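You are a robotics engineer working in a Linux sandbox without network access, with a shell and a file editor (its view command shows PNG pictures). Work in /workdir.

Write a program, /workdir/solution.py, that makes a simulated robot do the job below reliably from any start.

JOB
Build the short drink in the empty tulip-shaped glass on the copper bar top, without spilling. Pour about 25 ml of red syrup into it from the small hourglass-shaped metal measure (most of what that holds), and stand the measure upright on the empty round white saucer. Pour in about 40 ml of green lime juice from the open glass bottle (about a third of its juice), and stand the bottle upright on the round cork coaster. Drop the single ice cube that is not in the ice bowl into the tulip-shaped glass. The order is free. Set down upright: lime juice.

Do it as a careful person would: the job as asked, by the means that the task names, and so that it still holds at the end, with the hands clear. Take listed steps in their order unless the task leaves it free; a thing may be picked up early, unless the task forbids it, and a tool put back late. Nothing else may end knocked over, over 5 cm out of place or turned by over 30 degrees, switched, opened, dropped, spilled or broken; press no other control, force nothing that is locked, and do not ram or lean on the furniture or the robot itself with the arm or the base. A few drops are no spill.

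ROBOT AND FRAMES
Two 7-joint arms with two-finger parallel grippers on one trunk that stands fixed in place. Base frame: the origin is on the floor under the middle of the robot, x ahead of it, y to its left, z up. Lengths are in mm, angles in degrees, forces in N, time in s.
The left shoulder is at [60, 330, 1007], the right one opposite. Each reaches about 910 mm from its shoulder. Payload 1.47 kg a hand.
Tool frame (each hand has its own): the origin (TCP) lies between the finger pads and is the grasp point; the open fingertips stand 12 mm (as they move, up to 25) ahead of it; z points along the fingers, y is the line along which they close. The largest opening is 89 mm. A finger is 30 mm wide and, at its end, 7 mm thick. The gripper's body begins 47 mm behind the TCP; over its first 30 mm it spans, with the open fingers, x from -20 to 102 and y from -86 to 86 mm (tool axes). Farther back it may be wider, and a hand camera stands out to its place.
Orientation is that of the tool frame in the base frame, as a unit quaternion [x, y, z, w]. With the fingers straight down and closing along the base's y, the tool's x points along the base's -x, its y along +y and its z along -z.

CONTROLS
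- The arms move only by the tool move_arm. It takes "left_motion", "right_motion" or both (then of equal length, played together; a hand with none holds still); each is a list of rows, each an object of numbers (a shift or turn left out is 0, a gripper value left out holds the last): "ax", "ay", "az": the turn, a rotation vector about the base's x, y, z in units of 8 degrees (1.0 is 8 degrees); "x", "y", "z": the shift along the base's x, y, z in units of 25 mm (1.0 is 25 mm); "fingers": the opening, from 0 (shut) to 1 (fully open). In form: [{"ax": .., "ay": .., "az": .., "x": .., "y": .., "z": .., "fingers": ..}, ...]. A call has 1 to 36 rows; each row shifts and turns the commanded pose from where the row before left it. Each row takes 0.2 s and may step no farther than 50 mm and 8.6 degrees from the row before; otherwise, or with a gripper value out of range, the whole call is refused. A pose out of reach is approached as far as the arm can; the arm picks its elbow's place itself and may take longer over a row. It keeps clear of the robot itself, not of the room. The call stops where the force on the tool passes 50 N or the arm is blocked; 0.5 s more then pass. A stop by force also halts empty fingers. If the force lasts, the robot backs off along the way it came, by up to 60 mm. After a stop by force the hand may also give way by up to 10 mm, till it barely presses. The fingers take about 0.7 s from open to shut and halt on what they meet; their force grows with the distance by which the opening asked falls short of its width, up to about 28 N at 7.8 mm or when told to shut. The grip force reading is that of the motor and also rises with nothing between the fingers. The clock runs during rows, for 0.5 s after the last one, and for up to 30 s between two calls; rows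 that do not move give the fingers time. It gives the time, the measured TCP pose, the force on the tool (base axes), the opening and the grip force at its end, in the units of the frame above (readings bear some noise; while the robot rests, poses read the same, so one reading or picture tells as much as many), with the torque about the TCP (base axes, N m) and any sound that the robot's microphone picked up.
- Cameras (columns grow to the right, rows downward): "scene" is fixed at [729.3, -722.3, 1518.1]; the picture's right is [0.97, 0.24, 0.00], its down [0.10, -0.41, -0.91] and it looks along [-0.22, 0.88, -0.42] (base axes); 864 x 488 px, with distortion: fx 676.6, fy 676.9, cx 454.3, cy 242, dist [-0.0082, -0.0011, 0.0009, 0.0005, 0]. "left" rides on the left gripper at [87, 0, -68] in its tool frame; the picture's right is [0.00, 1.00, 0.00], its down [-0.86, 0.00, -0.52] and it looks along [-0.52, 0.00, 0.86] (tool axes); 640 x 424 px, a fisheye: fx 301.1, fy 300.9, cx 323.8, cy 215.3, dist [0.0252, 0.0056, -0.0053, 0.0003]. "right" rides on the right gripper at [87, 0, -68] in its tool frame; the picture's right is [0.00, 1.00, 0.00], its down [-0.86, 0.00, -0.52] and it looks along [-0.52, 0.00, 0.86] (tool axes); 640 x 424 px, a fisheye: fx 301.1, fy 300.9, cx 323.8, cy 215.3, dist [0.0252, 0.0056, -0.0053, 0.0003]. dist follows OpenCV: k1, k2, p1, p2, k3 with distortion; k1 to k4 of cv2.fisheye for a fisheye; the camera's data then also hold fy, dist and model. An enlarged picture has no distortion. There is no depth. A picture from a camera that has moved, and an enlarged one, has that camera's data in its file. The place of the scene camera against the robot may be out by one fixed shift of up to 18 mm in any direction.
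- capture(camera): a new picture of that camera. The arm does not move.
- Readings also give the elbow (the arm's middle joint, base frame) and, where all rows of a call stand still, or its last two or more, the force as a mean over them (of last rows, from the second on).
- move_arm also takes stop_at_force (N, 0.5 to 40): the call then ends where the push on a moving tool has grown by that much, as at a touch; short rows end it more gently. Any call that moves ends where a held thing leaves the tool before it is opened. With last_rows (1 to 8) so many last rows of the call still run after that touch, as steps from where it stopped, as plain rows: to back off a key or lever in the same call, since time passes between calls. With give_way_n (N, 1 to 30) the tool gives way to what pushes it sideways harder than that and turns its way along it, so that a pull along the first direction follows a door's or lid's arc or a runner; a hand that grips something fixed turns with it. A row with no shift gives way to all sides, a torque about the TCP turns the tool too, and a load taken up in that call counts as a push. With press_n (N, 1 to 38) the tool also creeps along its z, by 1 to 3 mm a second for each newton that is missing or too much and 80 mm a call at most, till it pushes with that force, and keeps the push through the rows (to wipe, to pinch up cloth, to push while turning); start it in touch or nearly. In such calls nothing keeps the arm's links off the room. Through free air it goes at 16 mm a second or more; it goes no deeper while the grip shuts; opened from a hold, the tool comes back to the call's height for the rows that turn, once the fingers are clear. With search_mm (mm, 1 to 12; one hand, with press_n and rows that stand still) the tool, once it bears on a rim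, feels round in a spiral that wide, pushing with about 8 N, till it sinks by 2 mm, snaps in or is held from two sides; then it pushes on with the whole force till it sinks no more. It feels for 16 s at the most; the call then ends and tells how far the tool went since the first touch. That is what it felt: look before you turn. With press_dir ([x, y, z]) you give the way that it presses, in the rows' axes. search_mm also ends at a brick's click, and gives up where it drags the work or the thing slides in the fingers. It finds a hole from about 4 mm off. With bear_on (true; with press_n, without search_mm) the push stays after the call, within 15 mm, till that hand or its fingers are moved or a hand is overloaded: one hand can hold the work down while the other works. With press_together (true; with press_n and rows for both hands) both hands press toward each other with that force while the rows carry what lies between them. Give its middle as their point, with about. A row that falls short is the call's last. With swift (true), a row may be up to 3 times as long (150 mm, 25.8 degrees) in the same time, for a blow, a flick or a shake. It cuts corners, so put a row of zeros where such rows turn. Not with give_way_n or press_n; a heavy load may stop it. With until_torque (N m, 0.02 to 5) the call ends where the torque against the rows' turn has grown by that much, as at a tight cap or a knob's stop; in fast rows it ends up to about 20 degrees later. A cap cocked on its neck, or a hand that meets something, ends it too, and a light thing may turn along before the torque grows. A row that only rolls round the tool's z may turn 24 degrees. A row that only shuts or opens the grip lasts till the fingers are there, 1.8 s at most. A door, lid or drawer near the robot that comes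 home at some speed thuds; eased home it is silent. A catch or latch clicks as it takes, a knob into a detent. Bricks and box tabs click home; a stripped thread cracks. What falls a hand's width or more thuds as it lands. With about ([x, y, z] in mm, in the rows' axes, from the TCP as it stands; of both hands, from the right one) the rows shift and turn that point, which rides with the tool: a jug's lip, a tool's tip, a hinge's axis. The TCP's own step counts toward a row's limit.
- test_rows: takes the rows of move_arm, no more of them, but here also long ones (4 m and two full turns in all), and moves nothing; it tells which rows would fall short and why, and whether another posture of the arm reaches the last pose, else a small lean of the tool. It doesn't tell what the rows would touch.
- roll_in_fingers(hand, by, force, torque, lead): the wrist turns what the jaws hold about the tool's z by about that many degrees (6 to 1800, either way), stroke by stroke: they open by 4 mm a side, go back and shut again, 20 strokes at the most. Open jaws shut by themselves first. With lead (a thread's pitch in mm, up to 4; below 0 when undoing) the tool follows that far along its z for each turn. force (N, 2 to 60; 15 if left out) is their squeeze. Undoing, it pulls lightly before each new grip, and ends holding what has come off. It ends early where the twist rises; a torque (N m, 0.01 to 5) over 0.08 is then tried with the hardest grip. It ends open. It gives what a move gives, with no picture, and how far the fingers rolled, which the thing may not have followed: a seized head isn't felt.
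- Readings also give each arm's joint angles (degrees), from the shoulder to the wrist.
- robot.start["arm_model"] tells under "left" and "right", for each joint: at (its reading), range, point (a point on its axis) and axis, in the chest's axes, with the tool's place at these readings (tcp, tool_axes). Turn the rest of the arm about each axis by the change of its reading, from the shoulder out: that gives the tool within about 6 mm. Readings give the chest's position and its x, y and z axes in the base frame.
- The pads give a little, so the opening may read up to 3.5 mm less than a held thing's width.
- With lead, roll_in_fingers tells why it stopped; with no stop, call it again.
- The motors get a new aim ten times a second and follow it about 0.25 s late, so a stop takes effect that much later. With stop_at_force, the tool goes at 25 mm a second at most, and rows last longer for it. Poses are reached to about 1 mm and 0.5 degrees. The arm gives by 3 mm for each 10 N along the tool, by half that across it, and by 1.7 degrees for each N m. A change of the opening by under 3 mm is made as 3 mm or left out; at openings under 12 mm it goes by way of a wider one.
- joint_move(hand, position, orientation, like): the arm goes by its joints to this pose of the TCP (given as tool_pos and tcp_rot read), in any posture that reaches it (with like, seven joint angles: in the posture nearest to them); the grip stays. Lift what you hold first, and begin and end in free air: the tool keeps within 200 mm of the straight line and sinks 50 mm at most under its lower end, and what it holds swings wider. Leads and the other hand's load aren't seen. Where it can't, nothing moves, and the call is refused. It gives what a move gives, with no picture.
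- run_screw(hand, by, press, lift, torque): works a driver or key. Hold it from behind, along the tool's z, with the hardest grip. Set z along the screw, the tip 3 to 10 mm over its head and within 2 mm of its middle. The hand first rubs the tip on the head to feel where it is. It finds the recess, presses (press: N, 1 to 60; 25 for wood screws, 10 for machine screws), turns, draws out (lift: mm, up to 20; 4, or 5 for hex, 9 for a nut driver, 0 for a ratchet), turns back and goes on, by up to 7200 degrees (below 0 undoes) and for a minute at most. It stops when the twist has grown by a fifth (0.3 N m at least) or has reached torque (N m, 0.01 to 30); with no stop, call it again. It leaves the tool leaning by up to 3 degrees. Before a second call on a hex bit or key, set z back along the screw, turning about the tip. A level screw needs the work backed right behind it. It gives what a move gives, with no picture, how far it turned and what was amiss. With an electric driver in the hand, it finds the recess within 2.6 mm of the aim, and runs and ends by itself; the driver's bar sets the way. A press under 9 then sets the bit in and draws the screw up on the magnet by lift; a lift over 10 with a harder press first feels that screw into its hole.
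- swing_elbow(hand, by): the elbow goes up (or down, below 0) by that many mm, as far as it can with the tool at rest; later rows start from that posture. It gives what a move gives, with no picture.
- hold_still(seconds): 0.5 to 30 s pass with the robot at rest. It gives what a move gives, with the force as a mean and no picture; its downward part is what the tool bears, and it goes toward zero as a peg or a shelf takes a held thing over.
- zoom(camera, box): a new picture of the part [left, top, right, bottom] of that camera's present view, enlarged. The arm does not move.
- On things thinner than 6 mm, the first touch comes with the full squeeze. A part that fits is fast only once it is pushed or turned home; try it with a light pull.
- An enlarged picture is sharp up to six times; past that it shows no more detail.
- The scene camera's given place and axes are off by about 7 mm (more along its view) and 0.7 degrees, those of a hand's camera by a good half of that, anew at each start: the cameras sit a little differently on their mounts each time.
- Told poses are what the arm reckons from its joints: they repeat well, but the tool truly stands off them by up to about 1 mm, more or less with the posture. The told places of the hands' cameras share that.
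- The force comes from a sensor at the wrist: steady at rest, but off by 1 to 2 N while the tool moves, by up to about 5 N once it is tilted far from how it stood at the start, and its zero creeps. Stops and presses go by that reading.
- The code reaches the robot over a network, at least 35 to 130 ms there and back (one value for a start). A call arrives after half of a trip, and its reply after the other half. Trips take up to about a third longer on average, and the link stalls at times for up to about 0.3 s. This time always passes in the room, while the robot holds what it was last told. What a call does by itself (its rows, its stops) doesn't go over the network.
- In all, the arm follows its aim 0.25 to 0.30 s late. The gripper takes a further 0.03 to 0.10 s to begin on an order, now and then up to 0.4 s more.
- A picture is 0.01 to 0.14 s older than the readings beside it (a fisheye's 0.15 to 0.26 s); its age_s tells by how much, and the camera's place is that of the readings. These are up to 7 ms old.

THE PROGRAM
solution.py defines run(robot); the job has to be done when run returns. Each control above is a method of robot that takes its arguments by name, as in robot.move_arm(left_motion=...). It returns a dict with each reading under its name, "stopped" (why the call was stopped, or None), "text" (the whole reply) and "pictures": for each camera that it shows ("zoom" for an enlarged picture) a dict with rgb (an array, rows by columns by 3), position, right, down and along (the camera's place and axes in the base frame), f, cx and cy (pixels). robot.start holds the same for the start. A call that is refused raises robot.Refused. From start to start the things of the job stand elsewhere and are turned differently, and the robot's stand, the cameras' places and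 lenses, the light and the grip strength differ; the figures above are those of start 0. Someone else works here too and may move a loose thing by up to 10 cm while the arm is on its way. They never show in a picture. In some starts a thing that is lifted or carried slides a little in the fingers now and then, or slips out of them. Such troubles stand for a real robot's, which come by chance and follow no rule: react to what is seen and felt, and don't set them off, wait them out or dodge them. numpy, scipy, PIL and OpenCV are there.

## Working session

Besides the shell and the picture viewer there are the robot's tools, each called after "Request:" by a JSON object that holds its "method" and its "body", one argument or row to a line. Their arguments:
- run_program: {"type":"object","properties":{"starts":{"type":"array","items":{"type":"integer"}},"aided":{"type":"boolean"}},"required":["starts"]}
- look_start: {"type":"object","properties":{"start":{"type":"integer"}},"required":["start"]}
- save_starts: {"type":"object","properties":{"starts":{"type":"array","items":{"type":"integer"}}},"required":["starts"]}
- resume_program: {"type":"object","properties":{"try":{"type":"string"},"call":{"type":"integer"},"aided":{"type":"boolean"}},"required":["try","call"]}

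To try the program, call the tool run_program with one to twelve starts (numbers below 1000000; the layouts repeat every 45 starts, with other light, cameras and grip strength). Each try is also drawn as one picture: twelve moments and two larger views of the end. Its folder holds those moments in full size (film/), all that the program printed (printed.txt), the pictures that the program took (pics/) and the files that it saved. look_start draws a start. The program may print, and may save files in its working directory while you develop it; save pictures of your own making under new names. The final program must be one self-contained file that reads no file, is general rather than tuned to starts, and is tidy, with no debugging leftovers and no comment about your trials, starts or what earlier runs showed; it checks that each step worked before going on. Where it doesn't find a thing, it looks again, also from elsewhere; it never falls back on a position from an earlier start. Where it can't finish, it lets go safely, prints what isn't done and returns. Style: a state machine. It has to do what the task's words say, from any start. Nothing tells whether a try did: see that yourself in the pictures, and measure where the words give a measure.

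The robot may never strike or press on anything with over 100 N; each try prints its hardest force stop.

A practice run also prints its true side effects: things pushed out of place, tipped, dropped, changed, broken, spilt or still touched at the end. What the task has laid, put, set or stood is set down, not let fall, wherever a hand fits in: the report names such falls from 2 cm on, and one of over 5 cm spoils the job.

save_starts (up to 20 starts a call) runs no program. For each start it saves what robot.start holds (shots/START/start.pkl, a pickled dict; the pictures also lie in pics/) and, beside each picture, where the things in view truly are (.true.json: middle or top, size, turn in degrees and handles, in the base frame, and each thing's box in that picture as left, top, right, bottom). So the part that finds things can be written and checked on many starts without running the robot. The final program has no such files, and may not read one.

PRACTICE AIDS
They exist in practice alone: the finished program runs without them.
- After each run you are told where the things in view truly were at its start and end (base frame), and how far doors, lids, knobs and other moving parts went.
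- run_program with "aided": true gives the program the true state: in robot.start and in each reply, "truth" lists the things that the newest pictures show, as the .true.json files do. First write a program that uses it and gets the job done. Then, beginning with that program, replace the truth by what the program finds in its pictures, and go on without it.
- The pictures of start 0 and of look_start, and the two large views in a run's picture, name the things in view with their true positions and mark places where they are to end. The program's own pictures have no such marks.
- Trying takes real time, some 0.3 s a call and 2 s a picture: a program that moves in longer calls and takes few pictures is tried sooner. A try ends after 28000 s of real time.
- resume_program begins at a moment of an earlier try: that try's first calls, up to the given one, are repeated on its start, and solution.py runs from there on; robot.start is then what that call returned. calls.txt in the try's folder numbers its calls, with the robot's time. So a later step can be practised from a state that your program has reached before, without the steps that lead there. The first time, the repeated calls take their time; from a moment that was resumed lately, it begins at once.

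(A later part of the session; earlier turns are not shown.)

```bash
cd /workdir; cat parts/h_scout.py parts/i_job.py
```

```text
# ---------------------------------------------------------------- looking about

def hidden_share(eyes, targets, room, balls):
    """For each eye, the share of the targets that the things in the room or these balls hide from it."""
    rays, offsets = unit(eyes[:, None] - targets), balls[:, :3] - targets[:, None]
    ahead = np.maximum(np.einsum("eti,tbi->etb", rays, offsets), 0)
    by_balls = (offsets ** 2).sum(-1) - ahead ** 2 < (balls[:, 3] + 6.0) ** 2
    by_things = room.distance(targets[:, None] + np.arange(15.0, 450.0, 12.0)[:, None] * rays[:, :, None]) < 7.0
    return (by_balls.any(-1) | by_things.any(-1)).mean(1)


class Scout:
    """Takes the hand cameras about, high over the bar top, and takes their pictures."""

    # The places (x, and y on the hand's own side) from which the bar top is surveyed, and where the camera rests.
    EYES = ((300, 490), (290, 280), (310, 70), (450, 170), (600, 60), (740, 160),
            (590, 280), (730, 400), (610, 520), (460, 380), (440, 620))
    EYE_HEIGHT, REST = 1370.0, (330, 520, 1480)

    def __init__(self, rig):
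        self.rig, self.errors, self.rests = rig, {}, {}
        heights = np.outer(Room.GRID[0] > TABLE_FRONT, np.full(len(Room.GRID[1]), TALLEST))
        self.sky = Room(Room.field_of(heights), {})     # what is free whatever stands on the bar top

    def view(self, hand, picture):
        balls = np.concatenate([self.rig.balls(side) for side in HANDS])
        return View(picture, hand, balls).mount(self.errors.get(hand, np.zeros(6)))

    def capture(self, hand):
        return self.view(hand, self.rig.call("capture", camera=hand)["pictures"][hand])

    def close_up(self, hand, point, reach):
        """An enlarged picture of what lies within reach of a point."""
        lens, (place, rot) = self.rig.robot.start["pictures"][hand], self.rig.pose(hand)
        local = CAMERA_AXES @ ((point - place) @ rot - CAMERA_AT)
        middle = lens["f"] * np.arccos(unit(local)[2]) * unit(local[:2]) + [lens["cx"], lens["cy"]]
        half = lens["f"] * reach / np.linalg.norm(local)
        box = np.clip(np.r_[middle - half, middle + half], 0, np.tile(lens["rgb"].shape[1::-1], 2))
        return self.view(hand, self.rig.call("zoom", camera=hand, box=box.tolist())["pictures"]["zoom"])

    def aim(self, hand, eye, yaw, pitch, scatter=1.0):
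        """Takes the camera to about this place and direction; tells whether it got there."""
        rig, room = self.rig, replace(self.sky, other=self.rig.outline(OTHER[hand]))
        off = rig.rng.normal(0, 1, (300, 6)) * rig.rng.uniform(0, 1, (300, 1))
        eye = eye + rig.rng.normal(0, 30.0 * (scatter - 1), 3) * [1, 1, 0]
        plans = camera_postures(rig.arms[hand], room, rig.joints(hand), eye + off[:, :3] * [25, 25, 15], yaw + off[:, 3] * 20,
                                pitch + off[:, 4] * 6, off[:, 5] * 8, 0.3 * (off ** 2).sum(1))
        return self.take_first(hand, plans, room)

    def take_first(self, hand, plans, room):
        """Takes the arm to the first of these postures that has a way to it; tells whether one had."""
        for i in range(min(len(plans), 3)):
            try:
                self.rig.travel(hand, plans["q"][i], room)
                return True
            except NoWay:
                continue
        return False

    def survey(self, scatter):
        """Pictures of the whole bar top, from places that scatter so much; both hands end at rest."""
        sides = {"left": np.array([1.0, 1.0, 1.0]), "right": np.array([1.0, -1.0, 1.0])}
        inmost_last = sorted(HANDS, key=lambda hand: -(self.rig.pose(hand)[0] * sides[hand])[1])
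        views = [self.capture(hand) for hand in HANDS]
        for hands, eyes in ((inmost_last, self.EYES[:1]), (HANDS, self.EYES[1:])):
            for hand in hands:
                for x, y in eyes:
                    eye = sides[hand] * [x, y, self.EYE_HEIGHT]
                    outward = bearing(eye - self.rig.arms[hand].shoulder)
                    if self.aim(hand, eye, outward / 2, np.interp(x, [300, 740], [72, 90]), scatter):
                        views.append(self.capture(hand))
                if len(eyes) > 1:
                    self.aim(hand, sides[hand] * self.REST, -40.0 * sides[hand][1], 62.0)
                    views.append(self.capture(hand))
                    self.rests[hand] = self.rig.joints(hand)
        self.errors = self.errors or mount_errors(views)
        return [view.mount(self.errors[view.camera]) for view in views]

    def rest(self, hand, room):
        if hand in self.rests:
            self.rig.travel(hand, self.rests[hand], room)

    def watch(self, hand, targets, room, balls, outlines):
        """Takes the camera to where neither the room nor these balls hide the targets.

        The arm stays clear of these outlines of the other one, the first of which is how that stands now.
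        """
        rig, count = self.rig, 1200
        yaw, pitch, away = (rig.rng.uniform(*span, count) for span in ((-150, 150), (24, 60), (400, 850)))
        eyes = targets.mean(0) - away[:, None] * heading(yaw, pitch)
        cost = away / 130.0 + np.maximum(pitch - 40.0, 0) / 6.0 + 25.0 * hidden_share(eyes, targets, room, balls)
        off = rig.rng.uniform(-1, 1, (3, count))
        plans = camera_postures(rig.arms[hand], replace(self.sky, other=outlines + [0, 0, 0, 25.0]), rig.joints(hand), eyes,
                                yaw + 22.0 * off[0], pitch + 8.0 + 12.0 * off[1], 10.0 * off[2], cost)
        if not self.take_first(hand, plans, replace(self.sky, other=outlines[0])):
            raise Trouble(f"the {hand} hand finds no place to watch from")
# ---------------------------------------------------------------- one hold of a thing

class Hold:
    """Carries out one move: takes the thing up, carries it, tips it and lets it go, with the other hand watching."""

    def __init__(self, rig, scout, room, move):
        self.rig, self.scout, self.room = rig, scout, room
        self.name, self.pours, self.spot, self.hand, self.plan = move.name, move.pours, move.spot, move.hand, move.plan
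        self.hint, self.watcher, self.origin = move.plan, OTHER[move.hand], room.things[move.name]
        self.width = None       # between the fingers, while the thing is off its support
        self.retreat = None     # the opening and the place that get the hand clear, while it is round a standing thing
        self.corrections = 0

    def planner(self, effort=0.3):
        room = replace(self.room, other=self.rig.outline(self.watcher))
        return Planner(self.rig.arms[self.hand], room, effort, self.hint)

    def present(self):
        """The plan, to be continued from where the arm is now."""
        place, rot = self.rig.pose(self.hand)
        return Batch(self.plan, q=self.rig.joints(self.hand)[None], cost=np.zeros(1),
                     at=place + self.plan["foot"] @ rot.T, yaw=bearing(rot[None, :, 1]) + 90.0)

    def replan(self, pours, spot):
        """Plans the rest of the move anew; tells whether there is a way."""
        for effort in (0.3, 1.5):
            planner, plans = self.planner(effort), self.present()
            plans = planner.set_downs(planner.pours(plans, self.name) if pours else plans, self.name, spot)
            if len(plans):
                self.plan = self.hint = plans.best()
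                return True
        return False

    def reach(self):
        """Takes the open hand near the thing and makes sure that it is there."""
        plan, opening = self.plan, self.plan["opening"][0]
        self.rig.fingers(self.hand, opening, opening)
        self.rig.travel(self.hand, plan["ready_q"][0], self.planner().room)
        foot, yaw = confirm(self.scout.capture(self.hand), self.name, self.origin, self.room.cube_yaw, 6.0)
        self.origin = self.room.things[self.name] = (self.origin + foot) / 2
        plan["grasp_yaw"] = plan["grasp_yaw"] + yaw - self.room.cube_yaw
        self.plan = self.planner().approaches(plan, self.name, self.rig.joints(self.hand))
        if not len(self.plan):
            raise NoWay(f"no free way in to the {self.name}")

    def grasp(self):
        place, rot = upright_pose(self.plan, self.origin, self.plan["grasp_yaw"])
        ready, opening, width = place + self.plan["way_in"], self.plan["opening"][0], self.plan["width"][0]
        self.retreat = opening, ready
        self.rig.glide(self.hand, ready, rot, CAREFUL)
        self.rig.glide(self.hand, place, rot, CAREFUL)
        self.rig.fingers(self.hand, *np.arange(min(width + 9.0, opening), width - 9.0, -3.2), 0.0, 0.0)
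        if abs(self.rig.opening(self.hand) - width) > 5.0:
            raise Trouble(f"the fingers did not close on the {self.name}")
        self.width, self.retreat = self.rig.opening(self.hand), None
        self.glide(place + HOVER * UP, rot, self.pace())

    def pace(self):
        return BRIMFUL if self.name == "measure" else STEADY

    def glide(self, places, rots, pace):
        self.rig.glide(self.hand, places, rots, pace)
        if abs(self.rig.opening(self.hand) - self.width) > 5.0:
            raise Trouble(f"the {self.name} slipped in the fingers")

    def carry(self, step):
        """Carries the thing along a planned way, coming to rest at each corner."""
        places, rots = (np.concatenate(part) for part in zip(*carry_keys(self.plan, step)))
        for leg in (slice(1, 2), slice(2, 4), slice(4, 5)):
            self.glide(places[leg], rots[leg], self.pace())

    def watch(self, name, heights, places=(), rots=()):
        """Has the other hand look at a thing at these heights, past this arm as it is now and at these poses to come.

        Gives the thing's foot as that hand's camera has it.
        """
        arm, foot, postures = self.rig.arms[self.hand], self.room.things[name], self.rig.joints(self.hand)[None]
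        if len(places):
            postures = np.r_[postures, arm.follow(postures, places[None], rots[None])[0][0, len(places) // 3 - 1::len(places) // 3]]
        centres, radii, tcp, tool = arm.body(postures, self.rig.opening(self.hand))
        load = tcp[:, None] + held_points(self.plan, self.name)[0] @ np.swapaxes(tool, 1, 2)
        balls = np.r_[as_balls(centres, radii), as_balls(load, 8.0)]
        outlines = np.concatenate([arm.outline(postures), as_balls(load.mean(1), 100.0)[:, None]], 1)
        targets = foot + np.concatenate([SHAPES[name].ring(height) for height in heights])
        self.scout.watch(self.watcher, targets, self.room.without(name, self.name), balls, outlines)
        return confirm(self.close_up(name), name, foot, slack=10.0)[0]

    def close_up(self, name):
        shape = SHAPES[name]
        return self.scout.close_up(self.watcher, self.room.things[name] + shape.height / 2 * UP, 40.0 + shape.radius)

    def rest_watcher(self):
        load = np.r_[self.rig.pose(self.hand)[0] + 30.0 * UP, 110.0]
        self.scout.rest(self.watcher, replace(self.scout.sky, other=np.r_[self.rig.outline(self.hand), [load]]))

    def correct(self, bias):
        """Takes a slide in the fingers into the plan, if the watching camera shows one; tells whether it did."""
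        (place, rot), foot = self.rig.pose(self.hand), self.plan["foot"][0]
        view = self.scout.close_up(self.watcher, place + rot @ foot + SHAPES[self.name].height / 2 * UP, 130.0)
        seen, swing, match = fit_held(view, self.name, place + bias, rot, foot)
        if match < 0.25 or self.corrections > 1 or (abs(swing) < 5.0 and np.linalg.norm(seen - foot) < 9.0):
            return False
        self.plan.update(foot=seen[None], pitch=self.plan["pitch"] + swing)
        self.corrections += 1
        return True

    def tipped(self, tilts):
        places, rots = pour_poses(self.plan, self.name, self.room.things["glass"], tilts)
        return places[0], rots[0]

    def tip(self, start, end, pace):
        self.glide(*self.tipped(np.linspace(start, end, 13)[1:]), pace)

    def set_down(self, sunk=0.0):
        """Lowers the thing till it bears, and lets go; the plan allows for its having sunk so far in the fingers."""
        place, rot = upright_pose(self.plan, self.plan["stand_at"], self.plan["stand_yaw"])
        self.rig.lower(self.hand, place[0] - sunk * UP, rot[0])
        self.let_go()

    def let_go(self):
        self.room.things[self.name] = self.plan["stand_at"][0]
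        self.width, self.retreat = None, (self.plan["release"][0], self.rig.pose(self.hand)[0] + self.plan["way_out"])
        self.back_off()

    def back_off(self):
        (opening, place), width = self.retreat, self.rig.opening(self.hand)
        self.rig.fingers(self.hand, *np.minimum([width + 3.0, width + 7.0, opening, opening], opening))
        self.retreat = None
        self.rig.glide(self.hand, place, self.rig.pose(self.hand)[1][None], CAREFUL)

    def put_aside(self):
        """Stands the thing on a free spot, allowing for the farthest that it may have sunk in the fingers."""
        shape, up = SHAPES[self.name], tool_axes(0.0, self.plan["pitch"][0])[2]
        self.width, held_at = self.rig.opening(self.hand), -self.plan["foot"][0] @ up
        heights = np.arange(held_at, shape.height - 25.0)
        sunk = heights[np.abs(2 * shape.radius_at(heights) - self.width) < 5.0].max(initial=held_at) - held_at
        plan, below = self.plan, on_table(self.present()["at"][0, :2])
        self.plan, self.hint = Batch(plan, foot=plan["foot"] - sunk * up), None
        room = self.room.without(self.name)
        for spot in (below, self.origin, *parking_spots(self.room, 6)):
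            free = room.distance(spot + np.array([8.0, 18.0, 80.0])[:, None] * UP).min() > shape.radius + 5.0
            if (spot is self.origin or (free and spot[0] > min(foot[0] for foot in self.room.things.values()))) and self.replan(False, spot):
                self.carry("stand")
                return self.set_down(sunk)
        self.plan = plan
        raise NoWay(f"no place to put the {self.name} aside")

    def abandon(self):
        """Ends the move after a setback, with the hand empty and clear."""
        if self.width is not None:
            self.rest_watcher()
            if self.rig.opening(self.hand) > 12.0:
                self.put_aside()
            else:
                place = self.rig.pose(self.hand)[0]
                self.room.things[self.name] = on_table(place[:2])
                self.width, self.retreat = None, (0.0, place[None] + 60.0 * UP)
        if self.retreat is not None:
            self.back_off()

    def force_release(self):
        """As a last resort, stands the thing down right under the hand, if it is still held."""
        if self.width is None:
            return
        place, rot = self.rig.pose(self.hand)
        self.rig.lower(self.hand, place + (TABLE - self.present()["at"][0, 2]) * UP, rot)
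        self.width, self.retreat = None, (self.plan["opening"][0], self.rig.pose(self.hand)[0][None] + 100.0 * UP)
        self.back_off()


# ---------------------------------------------------------------- the job

class State(Enum):
    SURVEY = auto()
    PLAN = auto()
    TAKE = auto()
    BRING = auto()
    POUR = auto()
    DELIVER = auto()
    STAND = auto()
    DROP = auto()
    RECOVER = auto()
    GIVE_UP = auto()
    DONE = auto()


class Job:
    """The state machine: each state is the method of that name, which gives the next state or raises Trouble."""

    MOST_SETBACKS = 7

    def __init__(self, robot):
        self.rig = Rig(robot)
        self.scout = Scout(self.rig)
        self.room, self.moves, self.hold = None, [], None
        self.to_pour, self.to_stand = list(POURS), set(TASKS)
        self.before = {"measure": 0.0}      # what the glass held before each vessel was first tipped
        self.level = 0.0                    # of the drink, as it was last seen

    def run(self):
        state, setbacks = State.SURVEY, 0
        while state is not State.DONE:
            try:
                state = getattr(self, state.name.lower())()
            except Trouble as trouble:
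                print(f"Setback in state {state.name}: {trouble}.")
                setbacks += 1
                state = State.RECOVER if setbacks < self.MOST_SETBACKS else State.GIVE_UP

    def survey(self):
        """Finds the things and the clutter, from other places again while something is missing."""
        last, found = self.room.things if self.room else {}, {}
        for scatter in (1.0, 2.0, 2.0):
            sweep = Sweep(self.scout.survey(scatter))
            for name in (name for name in LOOKS if not found.get(name)):
                if name == "cube" and not self.to_pour and found["glass"] and sweep.cube_in(found["glass"][0], self.level):
                    self.to_stand.discard(name)
                if name != "cube" or name in self.to_stand:
                    stands = [found[stand][0] for stand in ("coaster", "saucer") if name in POURS and found[stand]]
                    found[name] = sweep.find(name, stands, last.get(name))
                else:
                    found.pop(name, None)
            if all(found.values()):
                break
        else:
            raise Trouble("not found: " + ", ".join(name for name in found if not found[name]))
        things = {name: foot for name, (foot, _) in found.items()}
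        self.room = Room(Room.field_of(sweep.clutter(things)), things, found.get("cube", (None, 0.0))[1])
        for name in POURS:
            stands = name not in self.to_pour and np.hypot(*(things[name] - things[TASKS[name].stand])[:2]) < 15.0
            self.to_stand = self.to_stand - {name} if stands else self.to_stand | {name}
        return State.PLAN if self.to_stand else State.DONE

    def plan(self):
        resting = {hand: self.rig.outline(hand) for hand in HANDS}
        for effort in (1.0, 2.5):
            self.moves = plan_moves(self.rig.arms, self.room, resting, self.to_pour, self.to_stand, effort)
            if self.moves:
                return State.TAKE
        raise NoWay("no way was found to do the job")

    def take(self):
        self.hold = Hold(self.rig, self.scout, self.room, self.moves.pop(0))
        self.hold.reach()
        self.hold.grasp()
        return State.BRING if self.hold.pours else State.DELIVER

    def bring(self):
        """Brings the vessel to the glass, in a posture from which it can be tipped."""
        hold = self.hold
        for _ in range(3):
            if not hold.replan(True, hold.spot):
                break
            hold.carry("pour")
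            if len(hold.planner().tips(hold.present(), hold.name)):
                return State.POUR
        raise NoWay(f"no way to pour from the {hold.name}")

    def pour(self):
        """Pours while the other hand's camera gauges the drink."""
        hold, pour = self.hold, POURS[self.hold.name]
        glass = hold.watch("glass", (20.0, 38.0), *hold.tipped(np.linspace(0, pour.most_tilt, 13)[1:]))
        if hold.correct(glass - self.room.things["glass"]):
            hold.rest_watcher()
            return State.BRING

        def missing():
            self.level = drink_level(hold.close_up("glass"), glass)
            drink = SHAPES["glass"].volume_at(self.level)
            if hold.name == "bottle" and drink == 0:
                raise Trouble("the drink does not show")
            return pour.amount + self.before.setdefault(hold.name, drink) - drink

        short = (self.pour_syrup if hold.name == "measure" else self.pour_juice)(missing)
        if short > 0.2 * pour.amount:
            raise Trouble(f"the {hold.name} gave about {short:.0f} ml too little")
        self.to_pour.remove(hold.name)
        hold.rest_watcher()
        return State.DELIVER

    def pour_syrup(self, missing):
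        """Tips the measure at a stroke, as syrup would creep down its side; tells how much is still missing."""
        hold, shape, pour = self.hold, SHAPES["measure"], POURS["measure"]
        short = missing()
        keeps = shape.holds(0.0) - (pour.amount - short)
        for _ in range(3):
            if short < 4.0:
                break
            keeps -= short
            tilt = min(shape.tilt_for(keeps) + 1.0, pour.most_tilt)
            try:
                self.rig.play(hold.hand, *hold.tipped(tilt * np.array([0.13, 0.42, 0.74, 1.0])), swift=True)
                self.rig.wait(1.5)
            finally:
                hold.tip(tilt, 0.0, BRISK)
            self.rig.wait(1.0)
            short = missing()
            if self.level == 0:
                raise Trouble("the syrup does not show in the glass")
        return short

    def pour_juice(self, missing):
        """Tips the bottle little by little till enough is on its way; tells how much is still missing."""
        hold, tilt, short = self.hold, 81.0, missing()
        for _ in range(3):
            if short < 4.0:
                break
            try:
                hold.tip(0.0, tilt, STEADY)
                earlier = short
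                while short - 1.0 * max(earlier - short, 0.0) > 2.0 and tilt < POURS["bottle"].most_tilt:
                    tilt += 0.4
                    if self.rig.play(hold.hand, *hold.tipped([tilt])):
                        raise Trouble("the pour was stopped")
                    earlier, short = short, missing()
            finally:
                hold.tip(tilt, 0.0, BRISK)
            self.rig.wait(1.0)
            tilt, short = tilt - 2.0, missing()
        return short

    def deliver(self):
        """Carries the thing to over its stand, or a spot."""
        if not self.hold.replan(False, self.hold.spot):
            raise NoWay(f"no way on with the {self.hold.name}")
        self.hold.carry("stand")
        return State.DROP if self.hold.name == "cube" and self.hold.spot is None else State.STAND

    def stand(self):
        hold, stand = self.hold, TASKS[self.hold.name].stand
        if hold.spot is None:
            hold.watch(stand, (SHAPES[stand].height,))
            hold.rest_watcher()
        hold.set_down()
        foot, yaw = confirm(self.scout.capture(hold.hand), hold.name, self.room.things[hold.name], hold.plan["stand_yaw"][0], 10.0)
        if hold.name == "cube":
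            self.room = replace(self.room, cube_yaw=yaw)
        return self.finish()

    def drop(self):
        hold = self.hold
        place, rot = upright_pose(hold.plan, hold.plan["stand_at"], hold.plan["stand_yaw"])
        glass = hold.watch("glass", (38.0,), *(path[0] for path in pose_path([(place, rot), (place + hold.plan["way_out"], rot)], [3])))
        hold.glide(place, rot, CAREFUL)
        hold.let_go()
        self.rig.wait(1.0)
        if cube_share(hold.close_up("glass"), glass, self.level + 5.0) < CUBE_SHARE:
            raise Trouble("the cube does not show in the glass")
        del self.room.things["cube"]
        hold.rest_watcher()
        return self.finish()

    def finish(self):
        """Ends a move that has worked."""
        if self.hold.spot is None:
            self.to_stand.remove(self.hold.name)
        self.hold = None
        self.rest()
        return State.TAKE if self.moves else State.DONE

    def rest(self):
        for hand in HANDS:
            self.scout.rest(hand, replace(self.room or self.scout.sky, other=self.rig.outline(OTHER[hand])))

    def recover(self):
        if self.hold:
            self.hold.abandon()
            self.hold = None
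        self.rest()
        return State.SURVEY

    def give_up(self):
        for step in ([self.hold.abandon, self.hold.force_release] if self.hold else []) + [self.rest]:
            with suppress(Trouble):
                step()
        left = [f"pouring from the {name}" for name in self.to_pour]
        left += [f"getting the {name} to the {TASKS[name].stand}" for name in TASKS if name in self.to_stand]
        print("Not done: " + (", ".join(left) or "checking the result") + ".")
        return State.DONE


def run(robot):
    Job(robot).run()
```

```bash
cd /workdir; cat dev/x_job.py dev/env.py dev/build.py dev/offplan.py dev/x_exp.py /tmp/l.py /tmp/l3.py
```

```text
import pickle, time, traceback
NAMES = {'glass':'tulip glass','measure':'spirit measure','bottle':'lime juice bottle','cube':'ice cube','coaster':'coaster','saucer':'saucer'}
LOG = open('log.txt', 'w'); T0 = time.time(); NCALL = [0]; TRUTH = {}; SHOTS = []; JOB = []; STEPS = []
np.set_printoptions(precision=1, suppress=True, linewidth=200)
def log(*a): print('%4.0f #%d t%.1f' % (time.time()-T0, NCALL[0], JOB[0].rig.state['clock'] if JOB else 0), *a, file=LOG, flush=True)
def foot_of(n):
    t = TRUTH.get(NAMES[n]); return None if t is None else np.r_[t['centre'][:2], t['foot_top_z'][0]]
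def note_truth(r):
    for t in r.get('truth', []):
        key = t['name'] if t['name'] in NAMES.values() else (t['name'], round(t['centre'][0], -1), round(t['centre'][1], -1))
        if key == 'ice cube' and t['centre'][2] > 975 and t['centre'][1] < -700: continue
        held = NAMES[JOB[0].hold.name] if JOB and JOB[0].hold else None
        if key in NAMES.values() and key in TRUTH and np.linalg.norm(np.subtract(t['centre'], TRUTH[key]['centre'])) > 2.5 and key not in (held, 'ice cube'): log('   MOVED', key, TRUTH[key]['centre'], t['centre'])
        TRUTH[key] = t
def spy(owner, name):
    def deco(f):
        old = owner[name] if isinstance(owner, dict) else getattr(owner, name)
        new = lambda *a, **k: f(old, *a, **k)
        owner.__setitem__(name, new) if isinstance(owner, dict) else setattr(owner, name, new)
    return deco
G = run.__globals__
@spy(Rig, 'call')
def _(old, self, control, **k):
    try: r = old(self, control, **k)
    except Trouble as e: log('   refused', str(e)[:160]); raise
    note_truth(r); NCALL[0] += 1
    extra = [x for x in r['text'].split('\n') if x and not x.startswith(('right_', 'chest', 'left_', 'clock', 'left joints allow', 'right joints allow')) and control not in ('capture', 'zoom')]
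    extra = [x[:130] for x in extra if 'as much as was asked' not in x]
    if extra: log('   ', control, extra)
    return r
@spy(Rig, 'joint_step')
def _(old, self, hand, q):
    q0 = self.joints(hand); off = old(self, hand, q); STEPS.append((hand, q0, q, self.joints(hand), off))
    if off > 25: log('   step', hand, 'to', np.degrees(q), 'got', np.degrees(self.joints(hand)), 'off %.0f' % off)
    return off
@spy(Scout, 'view')
def _(old, self, hand, picture):
    v = old(self, hand, picture); h = JOB[0].hold
    SHOTS.append(dict(picture, hand=hand, state=STATE[0], call=NCALL[0], clock=self.rig.state['clock'], balls=v.balls, poses={s: self.rig.pose(s) for s in HANDS},
        truth={k: TRUTH.get(n) for k, n in NAMES.items()}, hold=h and (h.name, h.hand, {k: h.plan[k][0] for k in ('foot', 'pitch') if len(h.plan)})))
    return v
@spy(Scout, 'aim')
def _(old, self, hand, eye, *a):
    ok = old(self, hand, eye, *a)
    if not ok: log('   no aim', hand, eye)
    return ok
@spy(Scout, 'watch')
def _(old, self, hand, targets, room, balls, outlines):
    old(self, hand, targets, room, balls, outlines); p, R = self.rig.pose(hand); eye = p+R@CAMERA_AT; d = eye-targets.mean(0)
    log('   watch', hand, 'away %.0f elev %.0f from %.0f hidden %.2f' % (np.linalg.norm(d), np.degrees(np.arcsin(unit(d)[2])), bearing(d), hidden_share(eye[None], targets, room, balls)[0]))
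@spy(G, 'fit_standing')
def _(old, views, name, foot, *a, **k):
    r = old(views, name, foot, *a, **k)
    if k.get('reach', 0) > 10: log('   confirm', name, 'match %.2f' % r[2], 'off', (r[0]-foot)[:2], 'err', None if foot_of(name) is None else (r[0]-foot_of(name))[:2])
    return r
@spy(G, 'fit_held')
def _(old, view, name, place, rot, foot):
    r = old(view, name, place, rot, foot); t = TRUTH.get(NAMES[name]); h = JOB[0].hold; up = tool_axes(0.0, h.plan['pitch'][0])[2]
    log('   held', name, 'match %.2f swing %.1f foot' % (r[2], r[1]), r[0]-foot, *(() if t is None else ('| true tilt', t['tilt'], 'middle', (t['centre']-JOB[0].rig.pose(h.hand)[0])@rot-foot-up*SHAPES[name].height/2)))
    return r
@spy(G, 'drink_level')
def _(old, view, glass):
    z = old(view, glass); h = JOB[0].hold; R = JOB[0].rig.pose(h.hand)[1]
    log('   level %.1f = %.1f ml, tilt %.1f' % (z, SHAPES['glass'].volume_at(z), np.degrees(np.arccos((R@tool_axes(0.0, h.plan['pitch'][0])[2])[2]))))
    return z
@spy(G, 'cube_share')
def _(old, *a):
    r = old(*a); log('   cube share %.2f' % r); return r
@spy(Sweep, 'find')
def _(old, self, name, *a):
    r = old(self, name, *a); log('   find', name, r and r[0], 'err', None if r is None or foot_of(name) is None else (r[0]-foot_of(name))[:2]); return r
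@spy(Sweep, 'clutter')
def _(old, self, things):
    H = old(self, things); np.save('heights%d.npy' % NCALL[0], H.astype(np.float16)); return H
@spy(G, 'plan_moves')
def _(old, *a):
    mv = old(*a); pickle.dump((a[1].things, a[1].cube_yaw, a[2:5]), open('plan%d.pkl' % NCALL[0], 'wb'))
    log('   plan', ' | '.join(f"{m.name[0]}{m.hand[0].upper()}{'P' if m.pours else ''}>{'S' if m.spot is None else m.spot[:2].astype(int)} w{m.plan['width'][0]:.0f} p{m.plan['pitch'][0]:.0f} c{m.plan['cost'][0]:.1f}" for m in mv or [])); return mv
@spy(Rig, 'lower')
def _(old, self, hand, place, rot):
    old(self, hand, place, rot); log('   lowered', self.pose(hand)[0]-place)
STATE = ['']
def _state(name):
    @spy(Job, name)
    def _(old, self):
        STATE[0] = name; h = self.hold; log(name.upper(), *((h.name, h.hand, 'width %.1f' % self.rig.opening(h.hand)) if h else ()))
        try: return old(self)
        except Trouble as e: log('  TROUBLE', e); raise
for _s in State:
    if _s is not State.DONE: _state(_s.name.lower())
def run(robot):
    job = Job(robot); JOB.append(job); note_truth(robot.start)
    try:
        job.run(); log('END', job.to_pour, job.to_stand); EXTRA(job)
    except Exception: log(traceback.format_exc()[-900:]); raise
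    finally:
        pickle.dump((SHOTS, job.scout.errors, TRUTH, STEPS), open('shots.pkl', 'wb'))
def EXTRA(job):
    STATE[0] = 'end'
    for hand in HANDS: job.scout.close_up(hand, job.room.things['glass']+40*UP, 130)
import pickle,sys,time,glob; sys.path.insert(0,'/workdir/dev')
for f in sorted(glob.glob('/workdir/parts/*.py')): exec(compile(open(f).read(),f,'exec'))
from mont import mont
np.set_printoptions(precision=1,suppress=True,linewidth=180)
NAMES={'glass':'tulip glass','measure':'spirit measure','bottle':'lime juice bottle','cube':'ice cube','coaster':'coaster','saucer':'saucer'}
def shots(run): return pickle.load(open(f'/workdir/runs/{run}/shots.pkl','rb'))
def surveyed(run): return pickle.load(open(f'/workdir/runs/{run}/survey.pkl','rb'))
def true_heights(T,m=3):
    H=np.zeros((len(Room.GRID[0]),len(Room.GRID[1])))
    for k,t in T.items():
        if isinstance(k,tuple) and t.get('foot_top_z',[0,0])[1]>TABLE:
            c=t['centre']; r=max(t['size'][:2])/2
            H=np.maximum(H,(t['foot_top_z'][1]-TABLE)*(np.hypot(Room.GRID[0][:,None]-c[0],Room.GRID[1]-c[1])<r+m))
    return H
def true_things(T): return {k:np.r_[T[v]['centre'][:2],T[v]['foot_top_z'][0]] for k,v in NAMES.items()}
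_ARMS={}
def arms_of(st):
    if not _ARMS: _ARMS.update({h:Arm(st['arm_model'][h],np.array(st['chest position']),np.random.default_rng(0)) for h in HANDS})
    return _ARMS
def to_view(s,arms):
    balls=[]
    for h in HANDS:
        c,r,_,_=arms[h].body(s['joints'][h],s.get('openings',{}).get(h,89.))
        if h==s['hand']:
            p,R=s['pose']; hb,hr=hand_balls(s.get('openings',{}).get(h,89.)); c[len(Arm.LINKS):]=p+hb@R.T
            keep=np.ones(len(r),bool); keep[len(Arm.LINKS):len(Arm.LINKS)+2]=False; c,r=c[keep],r[keep]
        balls.append(np.c_[c,r+2])
    return View(s,s['hand'],np.concatenate(balls))
def load_views(run):
    views,T,st=surveyed(run); arms=arms_of(st)
    return [to_view(s,arms) for s in views],T,st
import os
def calibrated(run):
    V,T,st=load_views(run); f=f'/workdir/runs/{run}/mount.pkl'
    if not os.path.exists(f): pickle.dump(mount_errors(V),open(f,'wb'))
    E=pickle.load(open(f,'rb'))
    return [v.mount(E[v.camera]) for v in V],T,st,E
def job_shots(run):
    S,E,T,ST=pickle.load(open(f'/workdir/runs/{run}/shots.pkl','rb')); return S,E,T,ST
def job_view(s,E): return View(s,s['hand'],s['balls']).mount(E[s['hand']])
def true_foot(s,n): t=s['truth'][n]; return np.r_[t['centre'][:2],t['foot_top_z'][0]]
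def scatter(x,y,c,lx='',ly='',size=560):
    im=np.full((size,size,3),255,np.uint8); x0,x1,y0,y1=x.min(),x.max(),y.min(),y.max()
    cols=cv2.applyColorMap(np.clip(c*255,0,255).astype(np.uint8)[:,None],cv2.COLORMAP_TURBO)[:,0]
    for i in np.argsort(c): cv2.circle(im,(int(20+(x[i]-x0)/(x1-x0)*(size-40)),int(size-20-(y[i]-y0)/(y1-y0)*(size-50))),3,cols[i].tolist(),-1)
    cv2.putText(im,f'{lx} {x0:.0f}..{x1:.0f}  {ly} {y0:.0f}..{y1:.0f}',(5,16),0,0.55,(0,0,0),1); cv2.rectangle(im,(0,0),(size-1,size-1),(0,0,0)); return im
import sys,glob
# usage: build.py [dev files...]  -> solution.py
parts=[p for p in sorted(glob.glob('parts/*.py'))]
skip=[a[1:] for a in sys.argv[1:] if a.startswith('-')]
src=''.join(open(p).read().rstrip('\n')+'\n\n\n' for p in parts if p.split('/')[1][0] not in skip).rstrip('\n')+'\n'
for f in sys.argv[1:]:
    if not f.startswith('-'): src+='\n\n'+open(f).read()
open('solution.py','w').write(src); compile(src,'solution.py','exec'); print(len(src.split('\n')),'lines')
import sys,time,pickle; sys.path.insert(0,'dev')
for f in ['a_head','b_things','c_arm','d_plan']: exec(open(f'parts/{f}.py').read())
from lay import truth
NAMES={'glass':'tulip glass','measure':'spirit measure','bottle':'lime juice bottle','cube':'ice cube','coaster':'coaster','saucer':'saucer'}
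CLUT=[(438,390,33,156),(438,390,50,197),(489,486,29,165),(489,486,10,196),(525,-288,29,165),(525,-288,10,196),(406,516,36,172),(472,-182,42,70),(666,-156,51,154),(627,485,51,154),(515,-420,47,175),(450,-535,43,128),(665,-375,41,120),(418,-310,60,14),(531,643,100,50),(460,-660,50,250),(630,-635,35,156)]
def layout(s):
    L=truth(s); off=np.array([t for t in L if t['name']=='mint sprig'][0]['centre'][:2])-[438,390]
    at={k:on_table([t for t in L if t['name']==v][0]['centre'][:2]) for k,v in NAMES.items()}
    return at,[(np.array(c[:2])+off,c[2],c[3]) for c in CLUT],[t for t in L if t['name']=='ice cube'][0]['yaw']
def heights(cl,m=3):
    H=np.zeros((len(Room.GRID[0]),len(Room.GRID[1])))
    for c,r,h in cl: H=np.maximum(H,h*(np.hypot(Room.GRID[0][:,None]-c[0],Room.GRID[1]-c[1])<r+m))
    return H
def show(mv): return ' | '.join(f"{m.name[0]}{m.hand[0].upper()}{'P' if m.pours else ''}>{'S' if m.spot is None else m.spot[:2].astype(int)} w{m.plan['width'][0]:.0f} p{m.plan['pitch'][0]:.0f} c{m.plan['cost'][0]:.1f}"+(f" h{m.plan['stand_at'][0,2]-TABLE:.0f}" if m.name=='cube' else '') for m in mv or [])
if __name__=='__main__':
  rng=np.random.default_rng(0)
  d=pickle.load(open(f'shots/0/start.pkl','rb'))
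  arms={h:Arm(d['arm_model'][h],np.array(d['chest position']),rng) for h in HANDS}
  for s in map(int,sys.argv[1:]):
    at,cl,cy=layout(s); t0=time.time()
    room=Room(Room.field_of(heights(cl)),at,cy)
    mv=plan_moves(arms,room,dict(left=None,right=None),['measure','bottle'],TASKS)
    print(f'{s:2d}',show(mv),'%.0fs'%(time.time()-t0),flush=True)

import pickle, time
from types import SimpleNamespace as NS
def run(robot):
    LOG=open('log.txt','w'); shots=[]
    def call(c,**k): 
        r=getattr(robot,c)(**k); rig.state.update(r); return r
    rig=Rig.__new__(Rig); rig.robot=robot; rig.state=dict(robot.start); rig.call('hold_still',seconds=0.5)
    plan=Batch(cost=np.zeros(1),foot=np.array([[-58.30408031359, 0.0, 32.189146715912706]]),pitch=np.array([22.82162868970381]),width=np.array([71.]),pour_yaw=np.array([39.905999391042165]),pour_side=np.array([-90.0]))
    glass=np.array([522.8,81.5,940]); hand='left'; w=OTHER[hand]
    def poses(t): p,r=pour_poses(plan,'bottle',glass,t); return p[0],r[0]
    def tilt(): return np.degrees(np.arccos((rig.pose(hand)[1]@tool_axes(0.0,plan['pitch'][0])[2])[2]))
    def snap(tag):
        lens={'left': {'f': 301.1, 'cx': 323.8, 'cy': 215.3, 'rgb': (424, 640, 3)}, 'right': {'f': 301.1, 'cx': 323.8, 'cy': 215.3, 'rgb': (424, 640, 3)}}[w]; place,rot=rig.pose(w); local=CAMERA_AXES@((glass+55*UP-place)@rot-CAMERA_AT)
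        middle=lens["f"]*np.arccos(unit(local)[2])*unit(local[:2])+[lens["cx"],lens["cy"]]; half=lens["f"]*75/np.linalg.norm(local)
        pic=rig.call('zoom',camera=w,box=np.r_[middle-half,middle+half].tolist())['pictures']['zoom']; shots.append(dict(pic,tag=tag,clock=rig.state['clock'],hand=w))
        pickle.dump(shots,open('exp.pkl','wb'))
    snap('before'); rig.glide(hand,*poses(np.linspace(0,79,13)[1:]),STEADY); snap('79')
    for T in (85.5,86.5,87.5,88.5,89.3):
        rig.glide(hand,*poses([T]),Pace(30.,40.,4.)); t1=tilt(); rig.wait(2.5); t2=tilt()
        rig.glide(hand,*poses([79.]),CAREFUL); print(T,t1,t2,tilt(),rig.state['clock'],file=LOG,flush=True)
        snap(f'{T} 0'); rig.wait(1.0); snap(f'{T} 1'); rig.wait(1.5); snap(f'{T} 2.5'); rig.wait(3.0); snap(f'{T} 5.5')
    rig.glide(hand,*poses(np.linspace(79,0,13)[1:]),BRISK); rig.wait(5); snap('up'); rig.wait(20); snap('later')
exec(open('/workdir/dev/env.py').read())
S,E,T,ST=job_shots(sys.argv[1]); lo,hi=int(sys.argv[2]),int(sys.argv[3])
S=[s for s in S if lo<=s['call']<=hi]
mont([cv2.resize(s['rgb'][...,::-1],(420,420)) for s in S],4,'view/a.png',labels=[str(s['call']) for s in S])
exec(open('/workdir/dev/env.py').read())
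_,E,T,ST=job_shots('032_start14'); S=pickle.load(open('runs/033_start14/exp.pkl','rb'))
V=[View(s,s['hand'],np.zeros((0,4))).mount(E[s['hand']]) for s in S]
glass=fit_standing([V[0]],'glass',np.array([522.8,81.5,940]))[0]
for s,view in zip(S,V):
    heights = np.arange(8.0, 48.0, 0.1)[:, None, None]
    arc = heading(bearing(glass - view.position) + np.linspace(-45.0, 45.0, 41))
    wall = glass + heights * UP + SHAPES["glass"].bore_at(np.maximum(heights, 17.0)) * arc
    out=[]
    for w in (REDNESS,[0,-1,0]):
        red = np.median(view.sample(view.logs, wall) @ w, 1)
        edge = 20 + np.argmin(ndimage.gaussian_filter1d(red, 5.0, order=1)[20:-20])
        z=heights[edge].item()-MENISCUS; out.append('%.1f %.1fml c%.2f'%(z,SHAPES['glass'].volume_at(z),red[edge-20]-red[edge+20]))
    print(s['tag'],out)
mont([cv2.resize(s['rgb'][200:580,180:560,::-1],(300,300)) for s in S],6,'view/a.png',labels=[s['tag'] for s in S])
```

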